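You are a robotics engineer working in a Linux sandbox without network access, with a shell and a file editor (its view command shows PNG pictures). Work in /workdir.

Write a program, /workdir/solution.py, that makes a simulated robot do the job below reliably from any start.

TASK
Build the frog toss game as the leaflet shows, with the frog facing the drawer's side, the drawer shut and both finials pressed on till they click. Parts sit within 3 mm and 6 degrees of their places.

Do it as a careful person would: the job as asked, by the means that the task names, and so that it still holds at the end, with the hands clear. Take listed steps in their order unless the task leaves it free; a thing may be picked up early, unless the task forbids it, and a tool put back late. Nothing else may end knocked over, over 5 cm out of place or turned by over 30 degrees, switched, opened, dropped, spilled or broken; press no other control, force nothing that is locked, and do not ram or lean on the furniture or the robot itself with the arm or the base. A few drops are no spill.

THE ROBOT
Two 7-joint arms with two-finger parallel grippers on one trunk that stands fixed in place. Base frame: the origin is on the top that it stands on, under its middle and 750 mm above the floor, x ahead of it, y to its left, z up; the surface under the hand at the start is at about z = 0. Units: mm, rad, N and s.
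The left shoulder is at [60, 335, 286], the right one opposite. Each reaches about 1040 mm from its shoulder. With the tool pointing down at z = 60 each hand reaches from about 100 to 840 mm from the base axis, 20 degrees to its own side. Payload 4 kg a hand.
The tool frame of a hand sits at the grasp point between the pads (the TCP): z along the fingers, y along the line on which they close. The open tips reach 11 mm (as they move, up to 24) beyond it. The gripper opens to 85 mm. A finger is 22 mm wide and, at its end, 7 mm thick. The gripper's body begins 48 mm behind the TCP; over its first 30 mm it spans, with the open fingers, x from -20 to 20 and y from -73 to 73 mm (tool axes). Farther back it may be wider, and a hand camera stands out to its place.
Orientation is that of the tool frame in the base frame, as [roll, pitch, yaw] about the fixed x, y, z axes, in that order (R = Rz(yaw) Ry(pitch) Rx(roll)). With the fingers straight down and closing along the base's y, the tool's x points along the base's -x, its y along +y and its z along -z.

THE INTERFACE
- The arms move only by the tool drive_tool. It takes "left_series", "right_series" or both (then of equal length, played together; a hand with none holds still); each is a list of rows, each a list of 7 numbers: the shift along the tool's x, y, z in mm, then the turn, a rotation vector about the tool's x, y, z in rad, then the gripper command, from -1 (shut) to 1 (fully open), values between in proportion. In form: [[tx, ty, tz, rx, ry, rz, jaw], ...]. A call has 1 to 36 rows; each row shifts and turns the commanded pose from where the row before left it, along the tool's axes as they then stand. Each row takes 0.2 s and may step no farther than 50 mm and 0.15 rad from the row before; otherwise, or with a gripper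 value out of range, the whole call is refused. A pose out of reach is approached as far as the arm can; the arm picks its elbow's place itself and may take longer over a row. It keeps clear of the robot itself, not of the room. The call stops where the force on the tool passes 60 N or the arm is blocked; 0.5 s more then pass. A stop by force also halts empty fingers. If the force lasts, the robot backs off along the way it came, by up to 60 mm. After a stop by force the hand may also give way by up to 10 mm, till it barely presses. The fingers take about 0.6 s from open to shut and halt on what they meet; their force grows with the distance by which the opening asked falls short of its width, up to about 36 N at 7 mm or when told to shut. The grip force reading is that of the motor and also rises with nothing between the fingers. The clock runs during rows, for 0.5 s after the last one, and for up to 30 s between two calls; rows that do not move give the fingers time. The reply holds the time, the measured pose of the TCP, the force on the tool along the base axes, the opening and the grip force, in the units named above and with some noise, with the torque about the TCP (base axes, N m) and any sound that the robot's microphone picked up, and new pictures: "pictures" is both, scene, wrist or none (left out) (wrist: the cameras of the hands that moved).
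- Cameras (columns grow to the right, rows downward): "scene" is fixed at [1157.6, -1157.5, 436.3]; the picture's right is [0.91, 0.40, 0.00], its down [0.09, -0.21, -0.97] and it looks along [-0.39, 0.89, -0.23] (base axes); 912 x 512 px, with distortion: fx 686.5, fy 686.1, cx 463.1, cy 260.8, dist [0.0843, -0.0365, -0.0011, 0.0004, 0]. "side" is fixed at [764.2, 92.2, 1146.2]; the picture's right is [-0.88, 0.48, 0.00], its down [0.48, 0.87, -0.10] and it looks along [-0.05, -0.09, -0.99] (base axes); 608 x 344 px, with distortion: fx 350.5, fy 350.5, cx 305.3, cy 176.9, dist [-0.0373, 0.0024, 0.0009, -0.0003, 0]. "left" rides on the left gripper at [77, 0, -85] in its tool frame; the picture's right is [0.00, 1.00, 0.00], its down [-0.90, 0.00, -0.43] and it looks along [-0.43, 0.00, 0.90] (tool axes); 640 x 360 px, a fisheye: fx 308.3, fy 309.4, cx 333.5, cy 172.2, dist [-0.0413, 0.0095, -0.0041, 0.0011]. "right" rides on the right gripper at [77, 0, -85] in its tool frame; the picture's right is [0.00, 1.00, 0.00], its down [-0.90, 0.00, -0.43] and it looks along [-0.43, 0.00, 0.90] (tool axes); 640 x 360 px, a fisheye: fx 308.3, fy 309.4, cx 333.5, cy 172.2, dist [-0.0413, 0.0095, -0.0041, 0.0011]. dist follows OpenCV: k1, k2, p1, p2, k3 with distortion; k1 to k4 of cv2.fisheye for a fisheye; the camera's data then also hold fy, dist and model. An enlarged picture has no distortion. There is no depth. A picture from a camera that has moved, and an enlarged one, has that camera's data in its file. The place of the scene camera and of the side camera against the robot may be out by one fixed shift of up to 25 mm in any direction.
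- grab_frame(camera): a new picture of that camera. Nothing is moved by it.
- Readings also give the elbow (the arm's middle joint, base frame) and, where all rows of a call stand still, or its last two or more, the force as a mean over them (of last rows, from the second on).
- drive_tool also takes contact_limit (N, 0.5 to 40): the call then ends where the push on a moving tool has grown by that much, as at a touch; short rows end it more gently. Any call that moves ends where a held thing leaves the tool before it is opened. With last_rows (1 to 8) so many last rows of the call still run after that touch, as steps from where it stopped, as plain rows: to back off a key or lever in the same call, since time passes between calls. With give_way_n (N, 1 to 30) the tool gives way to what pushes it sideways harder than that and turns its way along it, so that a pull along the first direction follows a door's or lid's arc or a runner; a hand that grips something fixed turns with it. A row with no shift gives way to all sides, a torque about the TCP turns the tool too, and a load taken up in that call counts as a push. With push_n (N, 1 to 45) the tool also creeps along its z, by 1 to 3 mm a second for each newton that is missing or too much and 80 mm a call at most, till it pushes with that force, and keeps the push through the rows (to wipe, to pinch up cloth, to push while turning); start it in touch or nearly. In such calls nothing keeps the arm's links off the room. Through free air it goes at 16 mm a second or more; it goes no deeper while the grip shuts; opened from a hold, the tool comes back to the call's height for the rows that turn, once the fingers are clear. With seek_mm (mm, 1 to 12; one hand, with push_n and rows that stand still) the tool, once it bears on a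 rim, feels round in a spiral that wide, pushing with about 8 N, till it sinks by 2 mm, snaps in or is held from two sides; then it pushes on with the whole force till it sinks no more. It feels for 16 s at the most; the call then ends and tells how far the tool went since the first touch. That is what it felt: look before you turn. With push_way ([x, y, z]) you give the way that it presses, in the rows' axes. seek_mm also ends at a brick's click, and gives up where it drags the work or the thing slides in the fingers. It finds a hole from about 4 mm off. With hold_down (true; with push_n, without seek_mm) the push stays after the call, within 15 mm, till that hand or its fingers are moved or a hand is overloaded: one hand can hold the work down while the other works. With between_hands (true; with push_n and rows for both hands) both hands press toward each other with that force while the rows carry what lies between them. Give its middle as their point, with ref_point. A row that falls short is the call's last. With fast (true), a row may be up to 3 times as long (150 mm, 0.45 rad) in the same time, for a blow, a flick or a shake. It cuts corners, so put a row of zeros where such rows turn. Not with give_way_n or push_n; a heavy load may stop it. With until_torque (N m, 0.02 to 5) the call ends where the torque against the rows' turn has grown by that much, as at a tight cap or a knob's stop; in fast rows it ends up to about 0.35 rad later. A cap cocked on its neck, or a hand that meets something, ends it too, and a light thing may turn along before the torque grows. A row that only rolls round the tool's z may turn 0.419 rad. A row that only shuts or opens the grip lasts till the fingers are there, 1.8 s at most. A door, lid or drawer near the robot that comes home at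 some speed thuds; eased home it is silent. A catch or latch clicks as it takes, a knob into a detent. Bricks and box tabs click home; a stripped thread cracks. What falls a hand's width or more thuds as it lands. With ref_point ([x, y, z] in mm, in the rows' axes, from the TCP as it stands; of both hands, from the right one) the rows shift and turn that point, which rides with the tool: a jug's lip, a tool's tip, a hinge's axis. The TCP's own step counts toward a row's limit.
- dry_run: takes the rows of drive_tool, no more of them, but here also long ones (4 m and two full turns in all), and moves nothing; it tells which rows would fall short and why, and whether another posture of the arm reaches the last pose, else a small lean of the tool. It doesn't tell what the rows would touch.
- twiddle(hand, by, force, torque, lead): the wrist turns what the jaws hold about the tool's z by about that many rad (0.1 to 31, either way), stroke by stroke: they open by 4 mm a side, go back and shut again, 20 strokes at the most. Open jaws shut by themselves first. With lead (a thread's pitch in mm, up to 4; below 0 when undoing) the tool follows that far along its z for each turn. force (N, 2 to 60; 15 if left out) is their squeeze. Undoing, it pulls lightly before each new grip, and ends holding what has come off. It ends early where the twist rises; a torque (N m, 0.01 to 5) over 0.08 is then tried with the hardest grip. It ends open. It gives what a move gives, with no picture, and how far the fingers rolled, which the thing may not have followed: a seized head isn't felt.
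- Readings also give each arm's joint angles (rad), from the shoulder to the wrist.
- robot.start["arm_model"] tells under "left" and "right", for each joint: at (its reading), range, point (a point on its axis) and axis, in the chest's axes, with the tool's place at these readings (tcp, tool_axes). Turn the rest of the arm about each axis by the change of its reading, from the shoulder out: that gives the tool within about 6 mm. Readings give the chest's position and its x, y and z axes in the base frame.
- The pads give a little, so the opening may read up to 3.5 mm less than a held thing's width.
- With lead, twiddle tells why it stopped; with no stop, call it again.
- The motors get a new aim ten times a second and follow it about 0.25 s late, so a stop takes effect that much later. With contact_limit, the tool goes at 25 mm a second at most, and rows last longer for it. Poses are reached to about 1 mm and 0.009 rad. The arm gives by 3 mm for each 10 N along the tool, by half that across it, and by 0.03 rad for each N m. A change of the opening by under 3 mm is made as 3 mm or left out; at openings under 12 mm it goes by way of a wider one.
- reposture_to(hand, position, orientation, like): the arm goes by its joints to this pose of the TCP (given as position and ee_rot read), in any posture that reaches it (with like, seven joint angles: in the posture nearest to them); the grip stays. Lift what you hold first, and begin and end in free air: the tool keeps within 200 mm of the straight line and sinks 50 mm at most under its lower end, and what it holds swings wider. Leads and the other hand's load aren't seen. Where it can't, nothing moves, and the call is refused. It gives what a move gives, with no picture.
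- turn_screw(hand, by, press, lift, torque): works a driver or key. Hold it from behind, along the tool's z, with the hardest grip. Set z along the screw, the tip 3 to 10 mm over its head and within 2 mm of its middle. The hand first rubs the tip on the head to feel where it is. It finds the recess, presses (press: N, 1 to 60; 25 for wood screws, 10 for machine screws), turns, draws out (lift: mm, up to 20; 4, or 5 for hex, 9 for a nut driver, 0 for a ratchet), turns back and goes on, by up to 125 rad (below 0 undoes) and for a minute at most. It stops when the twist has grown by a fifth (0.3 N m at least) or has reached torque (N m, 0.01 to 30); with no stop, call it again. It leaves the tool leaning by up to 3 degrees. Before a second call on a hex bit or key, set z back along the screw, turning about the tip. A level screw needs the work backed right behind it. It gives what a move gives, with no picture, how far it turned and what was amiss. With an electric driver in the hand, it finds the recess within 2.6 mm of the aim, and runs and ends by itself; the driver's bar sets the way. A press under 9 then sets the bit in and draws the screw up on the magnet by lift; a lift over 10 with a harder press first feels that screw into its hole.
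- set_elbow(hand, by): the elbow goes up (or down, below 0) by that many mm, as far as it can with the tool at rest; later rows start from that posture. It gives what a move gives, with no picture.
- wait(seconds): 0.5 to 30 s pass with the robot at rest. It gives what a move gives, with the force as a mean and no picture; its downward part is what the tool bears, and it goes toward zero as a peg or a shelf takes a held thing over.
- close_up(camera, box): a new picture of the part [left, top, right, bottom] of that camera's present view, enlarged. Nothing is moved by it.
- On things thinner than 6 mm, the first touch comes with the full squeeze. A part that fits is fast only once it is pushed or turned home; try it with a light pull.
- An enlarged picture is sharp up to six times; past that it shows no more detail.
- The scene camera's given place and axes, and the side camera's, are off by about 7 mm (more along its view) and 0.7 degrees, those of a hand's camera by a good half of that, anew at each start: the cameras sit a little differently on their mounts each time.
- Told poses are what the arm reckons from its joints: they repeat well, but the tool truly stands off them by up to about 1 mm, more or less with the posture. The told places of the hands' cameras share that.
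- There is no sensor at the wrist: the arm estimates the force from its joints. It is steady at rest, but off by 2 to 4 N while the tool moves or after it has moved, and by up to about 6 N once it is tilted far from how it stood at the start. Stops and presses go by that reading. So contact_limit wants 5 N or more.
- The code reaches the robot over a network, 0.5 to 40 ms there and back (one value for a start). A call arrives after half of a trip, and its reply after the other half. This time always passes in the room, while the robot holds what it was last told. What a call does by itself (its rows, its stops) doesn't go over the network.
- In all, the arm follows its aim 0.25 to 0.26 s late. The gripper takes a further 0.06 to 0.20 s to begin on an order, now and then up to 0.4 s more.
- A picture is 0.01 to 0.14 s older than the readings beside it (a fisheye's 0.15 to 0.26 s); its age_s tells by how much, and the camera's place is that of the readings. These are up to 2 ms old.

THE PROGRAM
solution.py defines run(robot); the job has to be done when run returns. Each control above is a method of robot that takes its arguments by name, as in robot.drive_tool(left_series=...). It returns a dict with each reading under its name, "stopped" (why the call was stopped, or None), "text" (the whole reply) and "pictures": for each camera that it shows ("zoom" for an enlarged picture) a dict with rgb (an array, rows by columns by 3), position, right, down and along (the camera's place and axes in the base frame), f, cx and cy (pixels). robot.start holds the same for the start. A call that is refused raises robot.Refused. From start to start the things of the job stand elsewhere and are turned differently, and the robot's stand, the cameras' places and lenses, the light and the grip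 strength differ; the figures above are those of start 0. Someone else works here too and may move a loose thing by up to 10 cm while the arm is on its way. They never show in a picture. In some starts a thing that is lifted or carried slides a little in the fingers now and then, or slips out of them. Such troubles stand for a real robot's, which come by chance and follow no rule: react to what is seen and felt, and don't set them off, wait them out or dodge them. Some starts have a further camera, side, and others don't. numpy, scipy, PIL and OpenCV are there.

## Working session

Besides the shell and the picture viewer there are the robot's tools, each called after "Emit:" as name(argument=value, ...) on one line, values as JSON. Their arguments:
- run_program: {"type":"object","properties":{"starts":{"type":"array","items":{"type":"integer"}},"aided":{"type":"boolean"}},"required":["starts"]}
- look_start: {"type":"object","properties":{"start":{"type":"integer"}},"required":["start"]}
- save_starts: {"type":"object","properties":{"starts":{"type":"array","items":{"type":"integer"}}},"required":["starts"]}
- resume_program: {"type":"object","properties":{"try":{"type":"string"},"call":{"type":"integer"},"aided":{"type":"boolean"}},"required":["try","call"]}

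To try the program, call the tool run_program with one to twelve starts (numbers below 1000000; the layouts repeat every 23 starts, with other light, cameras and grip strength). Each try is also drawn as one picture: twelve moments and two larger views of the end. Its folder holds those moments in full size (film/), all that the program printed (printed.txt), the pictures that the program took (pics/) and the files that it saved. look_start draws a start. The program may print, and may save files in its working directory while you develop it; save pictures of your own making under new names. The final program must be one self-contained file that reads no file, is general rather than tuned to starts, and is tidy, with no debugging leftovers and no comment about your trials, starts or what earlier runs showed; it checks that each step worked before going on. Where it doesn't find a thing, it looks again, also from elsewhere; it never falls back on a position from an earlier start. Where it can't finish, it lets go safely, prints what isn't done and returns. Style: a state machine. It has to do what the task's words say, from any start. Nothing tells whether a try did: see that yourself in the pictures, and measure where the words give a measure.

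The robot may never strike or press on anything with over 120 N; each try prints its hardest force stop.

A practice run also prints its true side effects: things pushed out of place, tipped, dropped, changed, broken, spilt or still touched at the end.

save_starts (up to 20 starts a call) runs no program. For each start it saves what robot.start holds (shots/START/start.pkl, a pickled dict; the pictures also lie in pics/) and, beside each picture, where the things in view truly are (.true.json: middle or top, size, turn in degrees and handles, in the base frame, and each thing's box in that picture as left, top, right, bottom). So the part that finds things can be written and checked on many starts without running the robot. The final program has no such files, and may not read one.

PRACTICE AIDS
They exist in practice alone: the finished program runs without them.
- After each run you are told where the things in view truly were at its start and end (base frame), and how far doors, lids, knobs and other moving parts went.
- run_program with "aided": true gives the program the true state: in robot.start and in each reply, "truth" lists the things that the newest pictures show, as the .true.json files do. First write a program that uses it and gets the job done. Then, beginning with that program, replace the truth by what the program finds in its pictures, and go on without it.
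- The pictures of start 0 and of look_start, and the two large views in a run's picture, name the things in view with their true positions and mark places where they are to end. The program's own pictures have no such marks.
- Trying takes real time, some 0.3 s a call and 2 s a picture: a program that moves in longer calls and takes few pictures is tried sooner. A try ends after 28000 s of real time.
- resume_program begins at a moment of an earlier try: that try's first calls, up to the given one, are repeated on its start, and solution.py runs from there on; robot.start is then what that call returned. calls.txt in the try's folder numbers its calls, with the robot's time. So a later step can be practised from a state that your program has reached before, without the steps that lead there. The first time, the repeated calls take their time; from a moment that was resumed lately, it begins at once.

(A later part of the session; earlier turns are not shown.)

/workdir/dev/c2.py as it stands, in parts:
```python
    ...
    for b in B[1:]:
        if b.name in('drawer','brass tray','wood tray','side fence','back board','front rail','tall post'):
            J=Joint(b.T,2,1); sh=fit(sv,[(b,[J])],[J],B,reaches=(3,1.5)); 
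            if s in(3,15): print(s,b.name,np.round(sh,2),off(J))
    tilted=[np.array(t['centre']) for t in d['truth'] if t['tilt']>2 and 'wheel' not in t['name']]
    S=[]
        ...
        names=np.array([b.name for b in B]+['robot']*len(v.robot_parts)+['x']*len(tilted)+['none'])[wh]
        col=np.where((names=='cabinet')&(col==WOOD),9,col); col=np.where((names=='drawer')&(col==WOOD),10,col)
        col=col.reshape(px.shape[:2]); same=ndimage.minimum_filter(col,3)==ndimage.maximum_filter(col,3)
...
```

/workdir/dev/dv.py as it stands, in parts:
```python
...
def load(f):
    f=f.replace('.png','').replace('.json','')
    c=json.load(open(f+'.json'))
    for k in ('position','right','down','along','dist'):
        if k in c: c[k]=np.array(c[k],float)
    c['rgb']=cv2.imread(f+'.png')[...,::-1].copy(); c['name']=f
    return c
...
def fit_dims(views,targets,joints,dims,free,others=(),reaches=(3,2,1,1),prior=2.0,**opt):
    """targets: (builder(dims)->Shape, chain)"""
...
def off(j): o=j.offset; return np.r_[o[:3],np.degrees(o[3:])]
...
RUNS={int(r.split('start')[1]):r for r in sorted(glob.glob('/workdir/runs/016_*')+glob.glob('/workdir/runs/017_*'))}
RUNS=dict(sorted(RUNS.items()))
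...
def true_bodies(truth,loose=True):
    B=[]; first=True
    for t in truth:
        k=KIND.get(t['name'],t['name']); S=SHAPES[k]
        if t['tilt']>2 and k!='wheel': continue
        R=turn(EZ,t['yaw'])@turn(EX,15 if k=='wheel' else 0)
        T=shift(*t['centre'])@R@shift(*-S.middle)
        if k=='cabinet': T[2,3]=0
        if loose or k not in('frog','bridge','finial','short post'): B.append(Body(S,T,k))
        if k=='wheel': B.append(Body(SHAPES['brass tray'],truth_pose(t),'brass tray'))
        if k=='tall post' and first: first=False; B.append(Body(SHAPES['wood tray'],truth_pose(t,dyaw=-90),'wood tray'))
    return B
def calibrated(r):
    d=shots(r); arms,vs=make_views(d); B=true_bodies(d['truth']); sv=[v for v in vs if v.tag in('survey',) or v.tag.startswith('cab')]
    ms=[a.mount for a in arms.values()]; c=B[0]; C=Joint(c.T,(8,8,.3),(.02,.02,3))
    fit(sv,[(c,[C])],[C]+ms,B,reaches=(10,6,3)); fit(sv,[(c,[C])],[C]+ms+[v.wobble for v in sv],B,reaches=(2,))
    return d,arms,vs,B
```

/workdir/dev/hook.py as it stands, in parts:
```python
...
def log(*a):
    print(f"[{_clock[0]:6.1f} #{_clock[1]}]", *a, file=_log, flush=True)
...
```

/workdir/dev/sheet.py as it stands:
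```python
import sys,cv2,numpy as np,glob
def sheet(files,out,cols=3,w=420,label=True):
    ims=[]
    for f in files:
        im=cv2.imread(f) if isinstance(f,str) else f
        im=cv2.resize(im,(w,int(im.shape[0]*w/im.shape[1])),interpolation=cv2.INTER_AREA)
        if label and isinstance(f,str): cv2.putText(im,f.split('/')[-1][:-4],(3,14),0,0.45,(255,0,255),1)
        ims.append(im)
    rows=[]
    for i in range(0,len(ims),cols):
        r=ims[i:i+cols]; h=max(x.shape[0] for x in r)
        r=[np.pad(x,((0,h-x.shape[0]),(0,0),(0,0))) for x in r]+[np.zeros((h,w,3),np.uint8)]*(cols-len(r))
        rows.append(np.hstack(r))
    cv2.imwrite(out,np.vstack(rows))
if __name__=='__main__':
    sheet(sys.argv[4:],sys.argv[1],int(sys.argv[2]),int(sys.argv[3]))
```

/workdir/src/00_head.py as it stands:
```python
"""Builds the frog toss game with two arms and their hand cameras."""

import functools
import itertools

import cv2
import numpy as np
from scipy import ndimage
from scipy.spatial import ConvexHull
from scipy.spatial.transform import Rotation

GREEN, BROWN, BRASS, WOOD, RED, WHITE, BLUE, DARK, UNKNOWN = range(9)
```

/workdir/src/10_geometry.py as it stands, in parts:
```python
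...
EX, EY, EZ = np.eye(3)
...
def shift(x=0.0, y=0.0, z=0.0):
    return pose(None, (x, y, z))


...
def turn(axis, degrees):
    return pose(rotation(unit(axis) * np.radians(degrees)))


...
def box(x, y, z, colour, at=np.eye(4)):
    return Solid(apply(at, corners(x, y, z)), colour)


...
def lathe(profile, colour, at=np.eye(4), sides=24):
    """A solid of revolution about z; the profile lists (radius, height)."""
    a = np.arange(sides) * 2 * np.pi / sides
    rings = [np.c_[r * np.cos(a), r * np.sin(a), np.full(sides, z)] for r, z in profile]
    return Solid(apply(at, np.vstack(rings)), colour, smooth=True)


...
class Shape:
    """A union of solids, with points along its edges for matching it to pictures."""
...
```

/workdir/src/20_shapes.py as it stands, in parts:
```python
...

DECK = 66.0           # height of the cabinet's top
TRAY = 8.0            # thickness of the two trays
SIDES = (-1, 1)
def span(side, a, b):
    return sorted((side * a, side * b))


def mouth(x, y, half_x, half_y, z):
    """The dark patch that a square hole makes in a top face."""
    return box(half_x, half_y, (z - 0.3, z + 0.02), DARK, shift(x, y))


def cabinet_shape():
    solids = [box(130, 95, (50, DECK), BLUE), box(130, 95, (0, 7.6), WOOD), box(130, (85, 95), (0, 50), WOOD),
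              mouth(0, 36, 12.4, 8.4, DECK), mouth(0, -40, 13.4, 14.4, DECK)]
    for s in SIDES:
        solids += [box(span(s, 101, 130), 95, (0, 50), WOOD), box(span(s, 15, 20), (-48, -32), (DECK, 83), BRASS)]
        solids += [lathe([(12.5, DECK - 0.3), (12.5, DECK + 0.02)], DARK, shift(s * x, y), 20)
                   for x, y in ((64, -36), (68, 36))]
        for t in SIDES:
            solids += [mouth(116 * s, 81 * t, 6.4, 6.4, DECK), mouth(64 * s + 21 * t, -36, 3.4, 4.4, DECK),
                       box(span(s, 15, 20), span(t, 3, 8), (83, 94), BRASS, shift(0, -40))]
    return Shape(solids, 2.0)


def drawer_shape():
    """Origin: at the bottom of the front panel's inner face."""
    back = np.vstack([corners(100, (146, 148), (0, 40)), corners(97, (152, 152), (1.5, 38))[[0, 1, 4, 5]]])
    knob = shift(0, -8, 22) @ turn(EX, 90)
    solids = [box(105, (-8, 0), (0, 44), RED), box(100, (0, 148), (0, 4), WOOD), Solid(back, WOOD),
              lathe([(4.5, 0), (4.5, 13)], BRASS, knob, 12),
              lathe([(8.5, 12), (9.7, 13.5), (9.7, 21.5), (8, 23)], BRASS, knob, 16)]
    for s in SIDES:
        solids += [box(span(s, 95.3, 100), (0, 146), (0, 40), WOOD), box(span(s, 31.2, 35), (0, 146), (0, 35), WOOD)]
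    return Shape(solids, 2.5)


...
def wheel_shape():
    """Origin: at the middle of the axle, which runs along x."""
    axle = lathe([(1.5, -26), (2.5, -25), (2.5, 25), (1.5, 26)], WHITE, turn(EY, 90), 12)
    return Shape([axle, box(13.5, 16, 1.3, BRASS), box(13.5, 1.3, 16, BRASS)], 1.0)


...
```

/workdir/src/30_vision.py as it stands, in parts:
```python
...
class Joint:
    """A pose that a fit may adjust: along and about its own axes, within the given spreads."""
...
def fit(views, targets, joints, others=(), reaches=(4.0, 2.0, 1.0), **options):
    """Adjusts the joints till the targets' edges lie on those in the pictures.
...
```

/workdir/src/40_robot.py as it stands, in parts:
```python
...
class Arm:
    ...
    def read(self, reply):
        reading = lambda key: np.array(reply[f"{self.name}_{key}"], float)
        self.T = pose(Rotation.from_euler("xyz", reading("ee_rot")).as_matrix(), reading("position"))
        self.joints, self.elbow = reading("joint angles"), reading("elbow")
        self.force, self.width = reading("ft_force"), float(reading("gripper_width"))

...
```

View /workdir/view/a.png

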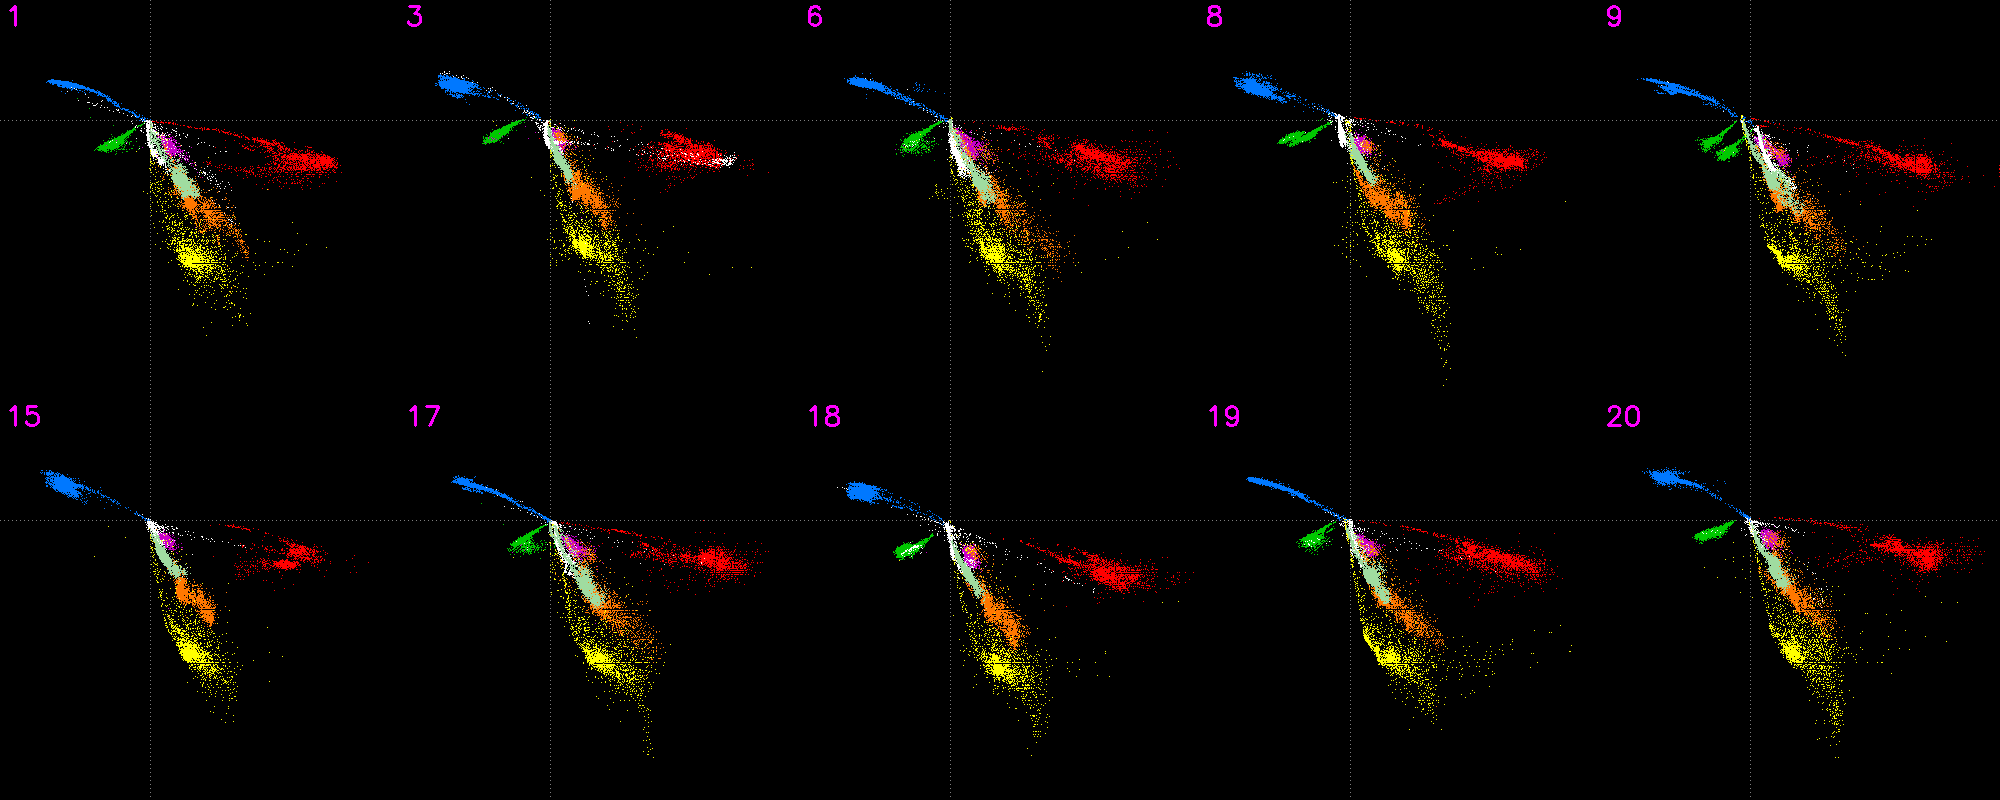

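```bash
cd /workdir/dev && sed -i "s/R=turn(EZ,t\['yaw'\])@turn(EX,15 if k=='wheel' else 0)/R=turn(EZ,t['yaw']+180*(k=='side fence'))@turn(EX,15 if k=='wheel' else 0)/" dv.py && cat > f6.py <<'EOF'
from dv import *
import f_cab
def cab(d):
    s=f_cab.cab(d).solids; z=d['top']-d['slab']; b=d['bot']
    del s[1]
    s+=[box(130,95,(b,d['fz']),WOOD),box(130,(85,95),(b,z),WOOD)]+[box(span(k,d['ow'],130),95,(b,z),WOOD) for k in (-1,1)]
    return Shape(s,2.0)
for s in (3,8,9,17,19):
    d,arms,vs,B=calibrated(RUNS[s]); sv=[v for v in vs if v.tag!='start']
    ms=[a.mount for a in arms.values()]; ws=[v.wobble for v in sv]
    others=[b for b in B if b.name in('drawer','brass tray','wood tray','back board','tall post','side fence')]
    Js=[Joint(b.T,(2,2,.1 if 'tray' in b.name else 3),(.01,.01,1) if 'tray' in b.name else 1) for b in others]
    C=Joint(B[0].T,(2,2,3),(.01,.01,1))
    print(np.round(fit(sv,[(b,[J]) for b,J in zip(others+[B[0]],Js+[C])],Js+[C]+ms+ws,B,reaches=(4,3,1.5),most=120),2),'cab z',off(C)[2].round(2),[(b.name,off(J)[2].round(1)) for b,J in zip(others,Js)])
    D=dict(f_cab.D,top=68,slab=16,k0=15,k1=20,kt=96,ks=85,fz=9.5,ow=101,bot=1.5)
    T=C.T.copy(); T[2,3]=0; C=Joint(T,(1,1,.01),(.01,.01,1))
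    bs=fit_dims([v for v in sv if v.tag.startswith('cab')],[(cab,[C])],[C]+ws,D,['top','slab','fz','ow','kt','ks','bot','k0','k1','slot','kw'],B[1:],reaches=(2,1))
EOF
python3 f6.py
```

```text
[0.9  0.85 0.89 0.84 0.84 0.84 0.91 0.89 0.91] cab z 2.72 [('tall post', np.float64(-0.3)), ('wood tray', np.float64(0.0)), ('tall post', np.float64(-0.2)), ('back board', np.float64(0.4)), ('side fence', np.float64(0.8)), ('side fence', np.float64(0.6)), ('brass tray', np.float64(-0.0)), ('drawer', np.float64(-0.1))]
top=68.96(0.30) slab=16.52(0.93) fz=6.26(1.33) ow=100.39(1.15) kt=95.50(0.82) ks=84.99(1.31) bot=2.66(1.18) k0=15.13(0.24) k1=19.98(0.27) slot=3.03(0.42) kw=7.56(0.34)
found 0.79 rms 0.489
[0.89 0.89 0.87 0.81 0.83 0.81 0.92 0.89 0.89] cab z 2.53 [('tall post', np.float64(0.2)), ('wood tray', np.float64(0.1)), ('tall post', np.float64(0.3)), ('back board', np.float64(1.1)), ('side fence', np.float64(0.8)), ('side fence', np.float64(0.8)), ('brass tray', np.float64(-0.0)), ('drawer', np.float64(-0.0))]
top=68.99(0.33) slab=16.37(0.92) fz=6.20(1.36) ow=99.85(1.38) kt=95.12(1.08) ks=85.39(1.79) bot=2.57(1.21) k0=15.20(0.36) k1=19.70(0.30) slot=3.30(0.56) kw=7.57(0.44)
found 0.76 rms 0.675
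[0.91 0.86 0.9  0.83 0.86 0.89 0.88 0.87 0.92] cab z 2.63 [('tall post', np.float64(-0.2)), ('wood tray', np.float64(0.1)), ('tall post', np.float64(-0.3)), ('back board', np.float64(1.3)), ('side fence', np.float64(1.0)), ('side fence', np.float64(0.6)), ('brass tray', np.float64(-0.1)), ('drawer', np.float64(-0.3))]
top=68.78(0.30) slab=16.38(0.93) fz=7.26(1.33) ow=100.20(1.11) kt=95.85(0.79) ks=84.83(1.25) bot=3.41(1.18) k0=15.15(0.23) k1=20.00(0.28) slot=3.35(0.42) kw=7.47(0.31)
found 0.8 rms 0.567
[0.89 0.83 0.89 0.84 0.82 0.86 0.88 0.88 0.89] cab z 2.55 [('tall post', np.float64(-0.1)), ('wood tray', np.float64(0.1)), ('tall post', np.float64(-0.1)), ('back board', np.float64(1.2)), ('side fence', np.float64(1.1)), ('side fence', np.float64(0.6)), ('brass tray', np.float64(-0.1)), ('drawer', np.float64(-0.2))]
top=68.65(0.30) slab=16.61(0.91) fz=6.94(1.25) ow=100.43(1.03) kt=95.20(0.80) ks=85.00(1.14) bot=3.48(1.11) k0=14.92(0.28) k1=19.74(0.26) slot=3.35(0.37) kw=7.75(0.28)
found 0.77 rms 0.501
[0.92 0.85 0.89 0.82 0.84 0.84 0.88 0.91 0.93] cab z 2.49 [('tall post', np.float64(-0.3)), ('wood tray', np.float64(0.1)), ('tall post', np.float64(-0.7)), ('back board', np.float64(0.7)), ('side fence', np.float64(0.7)), ('side fence', np.float64(0.6)), ('brass tray', np.float64(-0.1)), ('drawer', np.float64(0.0))]
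top=68.96(0.29) slab=16.70(0.94) fz=7.29(1.42) ow=101.01(1.62) kt=96.04(0.79) ks=84.96(1.33) bot=3.78(1.21) k0=15.08(0.28) k1=19.59(0.26) slot=3.37(0.30) kw=7.81(0.23)
found 0.81 rms 0.406
```

```bash
cd /workdir && python3 - <<'EOF'
p='src/20_shapes.py'; s=open(p).read()
a=s.index('DECK = 66.0'); b=s.index('TRAY = 8.0')
s=s[:a]+"""DECK = 69.0           # height of the cabinet's top
SILL = 11.0           # height of the floor that the drawer runs on
"""+s[b:]
a=s.index('def cabinet_shape'); b=s.index('def drawer_shape')
s=s[:a]+'''def cabinet_shape():
    solids = [box(130, 95, (53, DECK), BLUE), box(130, 95, (3, SILL - 0.4), WALNUT), box(130, (85, 95), (3, 53), WALNUT),
              mouth(0, 36, 12.4, 8.4, DECK), mouth(0, -40, 13.4, 14.4, DECK)]
    for s in SIDES:
        solids += [box(span(s, 101, 130), 95, (3, 53), WALNUT), box(span(s, 15, 20), (-48, -32), (DECK, 85.5), BRASS)]
        solids += [lathe([(12.5, DECK - 0.3), (12.5, DECK + 0.02)], DARK, shift(s * x, y), 20)
                   for x, y in ((64, -36), (68, 36))]
        for t in SIDES:
            solids += [mouth(116 * s, 81 * t, 6.4, 6.4, DECK), mouth(64 * s + 21 * t, -36, 3.4, 4.4, DECK),
                       box(span(s, 15, 20), span(t, 3.1, 8), (85, 96), BRASS, shift(0, -40))]
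    return Shape(solids, 2.0)


'''+s[b:]
s=s.replace("(1.5, 26)], WHITE, turn(EY, 90), 12)","(1.5, 26)], DARK, turn(EY, 90), 12)")
open(p,'w').write(s)
p='src/00_head.py'; s=open(p).read()
s=s.replace("GREEN, BROWN, BRASS, WOOD, RED, WHITE, BLUE, DARK, UNKNOWN = range(9)","GREEN, BROWN, BRASS, WOOD, RED, WHITE, BLUE, WALNUT, DARK, UNKNOWN = range(10)")
open(p,'w').write(s)
p='dev/c2.py'; s=open(p).read()
s=s.replace("col=np.where((names=='cabinet')&(col==WOOD),9,col); ","").replace("            if s in(3,15): print(s,b.name,np.round(sh,2),off(J))\n","")
s=s[:s.index("pal={")]
open(p,'w').write(s)
EOF
cd dev; python3 c2.py; cat > c3.py <<'EOF'
from dv import *
out=pickle.load(open('/workdir/view/colours.pkl','rb'))
S=np.vstack(list(out.values()))
L=np.log(S[:,:3]+8); u=L[:,0]-L[:,1]; w=L[:,2]-L[:,1]; br=S[:,:3].max(1)
for c,n in enumerate('GREEN BROWN BRASS WOOD RED WHITE BLUE WALNUT DARK UNK DRAWER'.split()):
    i=S[:,3]==c; P=[2,10,50,90,98]
    print(f'{n:7s}',i.sum(),'u',np.percentile(u[i],P),'w',np.percentile(w[i],P),'u+.42w',np.percentile((u+.42*w)[i],P),'max',np.percentile(br[i],P).astype(int))
EOF
python3 c3.py
```

```text
GREEN   554256 u [-0.42 -0.35 -0.25 -0.15 -0.09] w [-0.26 -0.22 -0.14 -0.08 -0.04] u+.42w [-0.49 -0.42 -0.31 -0.2  -0.13] max [ 38  60 103 145 183]
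BROWN   1063798 u [0.03 0.06 0.11 0.17 0.22] w [-0.33 -0.27 -0.19 -0.13 -0.1 ] u+.42w [-0.04 -0.01  0.03  0.08  0.11] max [ 36  56  89 116 134]
BRASS   90249 u [0.   0.11 0.3  0.5  0.61] w [-1.42 -1.2  -1.03 -0.57 -0.01] u+.42w [-0.26 -0.21 -0.12  0.03  0.16] max [ 35  56 107 218 255]
WOOD    74870 u [0.07 0.15 0.27 0.44 0.59] w [-0.94 -0.79 -0.61 -0.34 -0.17] u+.42w [-0.11 -0.06  0.03  0.14  0.23] max [ 30  56 162 226 248]
RED     121087 u [0.46 0.74 1.01 1.2  1.3 ] w [-0.5  -0.42 -0.31 -0.2  -0.08] u+.42w [0.39 0.62 0.88 1.05 1.15] max [ 48  73 138 220 247]
WHITE   85369 u [-0.07 -0.03  0.01  0.11  0.63] w [-0.41 -0.31 -0.13 -0.02  0.  ] u+.42w [-0.11 -0.08 -0.04  0.01  0.53] max [ 72 118 208 254 255]
BLUE    199606 u [-0.69 -0.64 -0.56 -0.38 -0.07] w [0.04 0.18 0.27 0.32 0.35] u+.42w [-0.58 -0.53 -0.44 -0.29 -0.06] max [128 163 200 234 252]
WALNUT  38892 u [-0.1   0.09  0.27  0.43  0.65] w [-0.59 -0.46 -0.29  0.    0.25] u+.42w [-0.06  0.05  0.15  0.27  0.42] max [ 21  33  65 112 154]
DARK    177999 u [-0.26 -0.1  -0.02  0.13  0.46] w [-0.68 -0.21 -0.05  0.03  0.08] u+.42w [-0.28 -0.11 -0.04  0.06  0.23] max [ 11  22  47 134 211]
UNK     1976520 u [-0.37 -0.31 -0.02  0.37  0.51] w [-1.07 -0.55 -0.19 -0.09 -0.02] u+.42w [-0.44 -0.38 -0.14  0.16  0.28] max [ 33  60 106 168 221]
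DRAWER  87645 u [-0.01  0.02  0.14  0.24  0.29] w [-0.61 -0.52 -0.39 -0.14 -0.02] u+.42w [-0.08 -0.07 -0.02  0.03  0.07] max [ 70  93 142 230 255]
```

```bash
cd /workdir && ls && wc -l src/*.py dev/*.py
```

```text
__pycache__
alltruth.txt
dev
pics
runs
shots
solution.py
src
start0
view
   12 src/00_head.py
  211 src/10_geometry.py
  126 src/20_shapes.py
  215 src/30_vision.py
  204 src/40_robot.py
  126 src/50_space.py
   12 dev/c1.py
   22 dev/c2.py
    7 dev/c3.py
  113 dev/dv.py
   36 dev/f2.py
   41 dev/f3.py
    8 dev/f4.py
    9 dev/f4b.py
   17 dev/f5.py
   17 dev/f6.py
   23 dev/f_cab.py
   17 dev/g1.py
   12 dev/g2.py
   23 dev/hook.py
   11 dev/io_.py
    9 dev/k1.py
   60 dev/lib0.py
   15 dev/m1.py
   14 dev/mos.py
   73 dev/pm.py
   25 dev/rect.py
   16 dev/sheet.py
   11 dev/t1.py
   62 dev/t2.py
 1547 total
```

```bash
cd /workdir && cat src/00_head.py src/10_geometry.py src/20_shapes.py
```

```text
"""Builds the frog toss game with two arms and their hand cameras."""

import functools
import itertools

import cv2
import numpy as np
from scipy import ndimage
from scipy.spatial import ConvexHull
from scipy.spatial.transform import Rotation

GREEN, BROWN, BRASS, WOOD, RED, WHITE, BLUE, WALNUT, DARK, UNKNOWN = range(10)


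# --------------------------------------------------------------------------------------
# Geometry: poses are 4 x 4 matrices, shapes are unions of convex solids
# --------------------------------------------------------------------------------------

EX, EY, EZ = np.eye(3)


def unit(v):
    v = np.asarray(v, float)
    return v / (np.linalg.norm(v, axis=-1, keepdims=True) + 1e-12)


def pose(R=None, p=(0, 0, 0)):
    T = np.eye(4)
    if R is not None:
        T[:3, :3] = R
    T[:3, 3] = p
    return T


def shift(x=0.0, y=0.0, z=0.0):
    return pose(None, (x, y, z))


def rotation(vector):
    return cv2.Rodrigues(np.asarray(vector, float))[0]


def turn(axis, degrees):
    return pose(rotation(unit(axis) * np.radians(degrees)))


def rotvec(R):
    return Rotation.from_matrix(R[:3, :3]).as_rotvec()


def inv(T):
    return pose(T[:3, :3].T, -T[:3, :3].T @ T[:3, 3])


def apply(T, points):
    return np.asarray(points, float) @ T[:3, :3].T + T[:3, 3]


def moved(T, vector):
    """The pose T, shifted along the base's axes."""
    return pose(T[:3, :3], T[:3, 3] + vector)


def heading(T):
    return np.degrees(np.arctan2(T[1, 0], T[0, 0]))


def angle(a, b):
    return np.degrees(np.arccos(np.clip(unit(a) @ unit(b), -1, 1)))


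def apart(A, B):
    """Distance in mm and angle in degrees between two poses."""
    return np.linalg.norm(A[:3, 3] - B[:3, 3]), np.degrees(np.linalg.norm(rotvec(A[:3, :3].T @ B[:3, :3])))


def between(A, B, share):
    R = A[:3, :3] @ rotation(rotvec(A[:3, :3].T @ B[:3, :3]) * share)
    return pose(R, A[:3, 3] + (B[:3, 3] - A[:3, 3]) * share)


def aligning(a, b):
    """The smallest rotation that takes direction a to direction b."""
    axis = np.cross(unit(a), unit(b))
    if np.linalg.norm(axis) < 1e-6:
        axis = np.cross(a, EX if abs(unit(a)[0]) < 0.9 else EY)
    return turn(axis, angle(a, b))


class Solid:
    """The convex hull of some points, painted in one colour."""

    def __init__(self, points, colour, smooth=False):
        self.points, self.colour = np.asarray(points, float), colour
        hull = ConvexHull(self.points)
        alike = np.abs(hull.equations[:, None] - hull.equations[None]).max(-1) < 1e-5
        first, face = np.unique(alike.argmax(1), return_inverse=True)
        self.normals, self.offsets = hull.equations[first, :3], -hull.equations[first, 3]
        edges = [(*np.delete(corners, k), face[i], face[j])
                 for i, corners in enumerate(hull.simplices)
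                 for k, j in enumerate(hull.neighbors[i]) if i < j and face[i] != face[j]]
        self.edges = np.array(edges)
        bend = (self.normals[self.edges[:, 2]] * self.normals[self.edges[:, 3]]).sum(1)
        self.sharp = bend < (0.55 if smooth else 0.85)
        self.low, self.high = self.points.min(0), self.points.max(0)
        self.middle = (self.low + self.high) / 2
        self.radius = np.linalg.norm(self.points - self.middle, axis=1).max()


def corners(x, y, z):
    """Corners of a box; a single number stands for the range from minus to plus that number."""
    spans = [(-s, s) if np.isscalar(s) else s for s in (x, y, z)]
    return np.array(list(itertools.product(*spans)), float)


def box(x, y, z, colour, at=np.eye(4)):
    return Solid(apply(at, corners(x, y, z)), colour)


def peg(x, y, bottom, top, chamfer, colour, at=np.eye(4)):
    """A box that tapers at its lower end."""
    inset, rise = chamfer
    tip = corners(x - inset, y - inset, (bottom, bottom))[::2]
    return Solid(apply(at, np.vstack([corners(x, y, (bottom + rise, top)), tip])), colour)


def lathe(profile, colour, at=np.eye(4), sides=24):
    """A solid of revolution about z; the profile lists (radius, height)."""
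    a = np.arange(sides) * 2 * np.pi / sides
    rings = [np.c_[r * np.cos(a), r * np.sin(a), np.full(sides, z)] for r, z in profile]
    return Solid(apply(at, np.vstack(rings)), colour, smooth=True)


def ellipsoid(radii, colour, at=np.eye(4), count=70):
    k = np.arange(count) + 0.5
    z, a = 1 - 2 * k / count, k * np.pi * (3 - 5 ** 0.5)
    sphere = np.c_[np.sqrt(1 - z * z) * np.cos(a), np.sqrt(1 - z * z) * np.sin(a), z]
    return Solid(apply(at, sphere * radii * (1 + 2 / count)), colour, smooth=True)


class Shape:
    """A union of solids, with points along its edges for matching it to pictures."""

    def __init__(self, solids, spacing=1.2):
        self.solids = solids
        self.vertices = np.vstack([s.points for s in solids])
        self.low, self.high = self.vertices.min(0), self.vertices.max(0)
        self.middle = (self.low + self.high) / 2
        self.radius = np.linalg.norm(self.vertices - self.middle, axis=1).max()
        self.middles = np.array([s.middle for s in solids])
        self.radii = np.array([s.radius for s in solids])
        starts = np.cumsum([0] + [len(s.points) for s in solids])
        ends = np.vstack([s.edges[:, :2] + k for s, k in zip(solids, starts)])
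        faces = np.vstack([s.normals[s.edges[:, 2:]] for s in solids])
        sharp = np.concatenate([s.sharp for s in solids])
        length = np.linalg.norm(self.vertices[ends[:, 1]] - self.vertices[ends[:, 0]], axis=1)
        count = np.maximum(np.rint(length / spacing), np.where(sharp & (length > 5), 3, 1)).astype(int)
        edge = np.repeat(np.arange(len(ends)), count)
        self.share = np.concatenate([(np.arange(n) + 0.5) / n for n in count])[:, None]
        self.ends, self.faces, self.sharp = ends[edge], faces[edge], sharp[edge]
        a, b = self.vertices[self.ends[:, 0]], self.vertices[self.ends[:, 1]]
        self.marks, self.tangents = a + (b - a) * self.share, unit(b - a)

    def clearance(self, points, reach=25.0):
        """Distance of points from the shape (a lower bound, negative inside), up to reach."""
        result = np.full(len(points), float(reach))
        low, high = points.min(0) - reach, points.max(0) + reach
        for s in self.solids:
            if (s.low > high).any() or (s.high < low).any():
                continue
            near = np.flatnonzero(((points > s.low - reach) & (points < s.high + reach)).all(1))
            if len(near):
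                result[near] = np.minimum(result[near], (points[near] @ s.normals.T - s.offsets).max(1))
        return result

    def grid(self, spacing, margin=0.0):
        axes = [np.linspace(a - margin, b + margin, max(2, int((b - a + 2 * margin) / spacing) + 1))
                for a, b in zip(self.low, self.high)]
        return np.stack(np.meshgrid(*axes, indexing="ij"), -1).reshape(-1, 3)


class Body:
    """A shape at a pose."""

    def __init__(self, shape, T, name=""):
        self.shape, self.T, self.name = shape, T, name

    @property
    def middle(self):
        return apply(self.T, self.shape.middle)

    @property
    def vertices(self):
        return apply(self.T, self.shape.vertices)


def cast(origin, rays, bodies):
    """First hits of unit rays: distance, body number (-1 for none), colour and surface normal."""
    count = len(rays)
    distance, which = np.full(count, 1e5), np.full(count, -1)
    colour, normal = np.full(count, UNKNOWN), np.zeros((count, 3))
    for number, body in enumerate(bodies):
        shape, R = body.shape, body.T[:3, :3]
        to = body.middle - origin
        index = np.flatnonzero(to @ to - np.maximum(rays @ to, 0) ** 2 < shape.radius ** 2)
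        if not len(index):
            continue
        start, local = (origin - body.T[:3, 3]) @ R, rays[index] @ R
        to = shape.middles - start
        passes = (to * to).sum(1)[:, None] - np.maximum(to @ local.T, 0) ** 2 < shape.radii[:, None] ** 2
        for k in np.flatnonzero(passes.any(1)):
            solid, near = shape.solids[k], np.flatnonzero(passes[k])
            slope = local[near] @ solid.normals.T
            slope[slope == 0] = 1e-12
            t = (solid.offsets - solid.normals @ start) / slope
            entering = np.where(slope < 0, t, -np.inf)
            face = entering.argmax(1)
            enter = entering[np.arange(len(near)), face]
            hit = (enter > 0) & (enter < np.where(slope > 0, t, np.inf).min(1)) & (enter < distance[index[near]])
            rays_hit = index[near[hit]]
            distance[rays_hit], which[rays_hit], colour[rays_hit] = enter[hit], number, solid.colour
            normal[rays_hit] = solid.normals[face[hit]] @ R.T
    return distance, which, colour, normal


# --------------------------------------------------------------------------------------
# The kit. In the cabinet's frame the drawer's side is -y; a part's z points up when it is built in.
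# --------------------------------------------------------------------------------------

DECK = 69.0           # height of the cabinet's top
SILL = 11.0           # height of the floor that the drawer runs on
TRAY = 8.0            # thickness of the two trays
SIDES = (-1, 1)


def span(side, a, b):
    return sorted((side * a, side * b))


def mouth(x, y, half_x, half_y, z):
    """The dark patch that a square hole makes in a top face."""
    return box(half_x, half_y, (z - 0.3, z + 0.02), DARK, shift(x, y))


def cabinet_shape():
    solids = [box(130, 95, (53, DECK), BLUE), box(130, 95, (3, SILL - 0.4), WALNUT), box(130, (85, 95), (3, 53), WALNUT),
              mouth(0, 36, 12.4, 8.4, DECK), mouth(0, -40, 13.4, 14.4, DECK)]
    for s in SIDES:
        solids += [box(span(s, 101, 130), 95, (3, 53), WALNUT), box(span(s, 15, 20), (-48, -32), (DECK, 85.5), BRASS)]
        solids += [lathe([(12.5, DECK - 0.3), (12.5, DECK + 0.02)], DARK, shift(s * x, y), 20)
                   for x, y in ((64, -36), (68, 36))]
        for t in SIDES:
            solids += [mouth(116 * s, 81 * t, 6.4, 6.4, DECK), mouth(64 * s + 21 * t, -36, 3.4, 4.4, DECK),
                       box(span(s, 15, 20), span(t, 3.1, 8), (85, 96), BRASS, shift(0, -40))]
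    return Shape(solids, 2.0)


def drawer_shape():
    """Origin: at the bottom of the front panel's inner face."""
    back = np.vstack([corners(100, (146, 148), (0, 40)), corners(97, (152, 152), (1.5, 38))[[0, 1, 4, 5]]])
    knob = shift(0, -8, 22) @ turn(EX, 90)
    solids = [box(105, (-8, 0), (0, 44), RED), box(100, (0, 148), (0, 4), WOOD), Solid(back, WOOD),
              lathe([(4.5, 0), (4.5, 13)], BRASS, knob, 12),
              lathe([(8.5, 12), (9.7, 13.5), (9.7, 21.5), (8, 23)], BRASS, knob, 16)]
    for s in SIDES:
        solids += [box(span(s, 95.3, 100), (0, 146), (0, 40), WOOD), box(span(s, 31.2, 35), (0, 146), (0, 35), WOOD)]
    return Shape(solids, 2.5)


def frog_shape():
    """Origin: at the middle of the plate's underside; the frog faces -y."""
    solids = [box(23, 26, (0, 3), BRASS), peg(12, 8, -10, 0, (1.5, 2.5), BRASS)]
    for radii, y, z, pitch, colour in (((17.8, 22.6, 14.8), 3.1, 18.3, -25, BRASS), ((16.8, 17.3, 4.6), -14.5, 24.4, 8, BRASS),
                                       ((16.7, 17.5, 5.8), -11.1, 37.2, -38, BRASS), ((11.2, 8.7, 7), -14, 30.5, 0, DARK)):
        solids.append(ellipsoid(radii, colour, shift(0, y, z) @ turn(EX, pitch), 90))
    for radii, x, y, z in (((6.9, 13, 9), 16.1, 9.6, 10), ((3.8, 4.2, 9), 14.1, -14, 12.2),
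                           ((5.6, 7, 1.9), 15, -18, 4.4), ((4.5, 4.5, 4.5), 10.2, -8, 43.1)):
        solids += [ellipsoid(radii, BRASS, shift(s * x, y, z), 40) for s in SIDES]
    return Shape(solids, 1.5)


def wheel_shape():
    """Origin: at the middle of the axle, which runs along x."""
    axle = lathe([(1.5, -26), (2.5, -25), (2.5, 25), (1.5, 26)], DARK, turn(EY, 90), 12)
    return Shape([axle, box(13.5, 16, 1.3, BRASS), box(13.5, 1.3, 16, BRASS)], 1.0)


def bridge_shape():
    """Origin: midway between the soles of its legs."""
    solids = []
    for k in range(8):
        ring = [(r * np.cos(a), 12 + r * np.sin(a)) for r in (18.4, 25.5) for a in (k * np.pi / 8, (k + 1) * np.pi / 8)]
        solids.append(Solid([(x, y, z) for x, z in ring for y in (-6, 6)], BRASS))
    for s in SIDES:
        solids += [box(span(s, 18.4, 25.5), 6, (0, 12), BRASS), peg(3, 4, -9, 0, (0.8, 1.5), BRASS, shift(21 * s))]
    return Shape(solids, 1.0)


def post_shape(height, pin):
    """Origin: at the middle of its shoulder; its grooves open toward +x and +y."""
    z = (0, height)
    solids = [box((-11, 5), (-11, 5), z, RED), box(11, (-11, -3.5), z, RED), box((-11, -3.5), 11, z, RED),
              box((3.5, 11), (3.5, 11), z, RED), peg(6, 6, -15, 0, (1.4, 2.5), WOOD)]
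    if pin:
        solids.append(lathe([(3, height), (3, height + 7), (2, height + 8)], WOOD, sides=14))
    return Shape(solids, 1.2)


def board_shape(length, height, other_height):
    """Origin: at the middle of its lower edge; its height at the -x end comes first."""
    half = length / 2
    outline = ((-half, 3), (half, 3), (-half, height), (half, other_height))
    points = [(x, y, z) for x, z in outline for y in (-3, 3)]
    return Shape([Solid(np.vstack([points, corners(half - 1.5, 1.5, (0, 0))[::2]]), WHITE)], 2.0)


def finial_shape():
    """Origin: at the mouth of its bore."""
    return Shape([lathe([(10.6, 0), (10.6, 8), (9.6, 9)], BRASS), lathe([(3.2, -0.02), (3.2, 0.3)], DARK, sides=12),
                  lathe([(10.4, 8), (12, 13), (11.1, 18), (7.5, 22), (3.5, 24)], BRASS)], 1.0)


def brass_tray_shape():
    """Origin: on the table under the paddle wheel's cradle."""
    solids = [box((-160, 100), (-115, 205), (0, TRAY), BROWN), box(17.8, 14.5, (TRAY, 20.5), WOOD, shift(50, -65))]
    solids += [lathe([(2.6, TRAY), (2.6, 14), (1.6, 15)], WOOD, shift(x), 10) for x in (-80, -135)]
    for x in (-14, -56, -94, -136):
        solids += [box(8.9, 9.9, (TRAY, 20), WOOD, shift(x, -65)), mouth(x, -65, 3.8, 4.8, 20)]
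    for s in SIDES:
        solids.append(box(span(s, 14.8, 24.5), 9.4, (TRAY, 27.8), WOOD))
        solids += [box(span(s, 14.8, 24.5), span(t, 3.2, 9.4), (27, 31.5), WOOD) for t in SIDES]
    return Shape(solids, 2.0)


def wood_tray_shape():
    """Origin: on the table under the third of the posts' sockets."""
    solids = [box((-225, 95), (-35, 220), (0, TRAY), BROWN)]
    for x in (-125, -65, 0, 65):
        solids += [box(11.9, 11.9, (TRAY, 25), WOOD, shift(x)), mouth(x, 0, 6.8, 6.8, 25)]
    for k, x in enumerate((10, 10, -25, -25)):
        solids += [box(50, span(s, 3.5, 10.4), (TRAY, 19), WOOD, shift(x, 69 + 42 * k)) for s in SIDES]
    return Shape(solids, 2.0)


SHAPES = {"cabinet": cabinet_shape(), "drawer": drawer_shape(), "frog": frog_shape(), "wheel": wheel_shape(),
          "bridge": bridge_shape(), "tall post": post_shape(110, True), "short post": post_shape(45, False),
          "back board": board_shape(221, 106, 106), "front rail": board_shape(221, 30, 30),
          "side fence": board_shape(151, 100, 40), "finial": finial_shape(),
          "brass tray": brass_tray_shape(), "wood tray": wood_tray_shape()}
```

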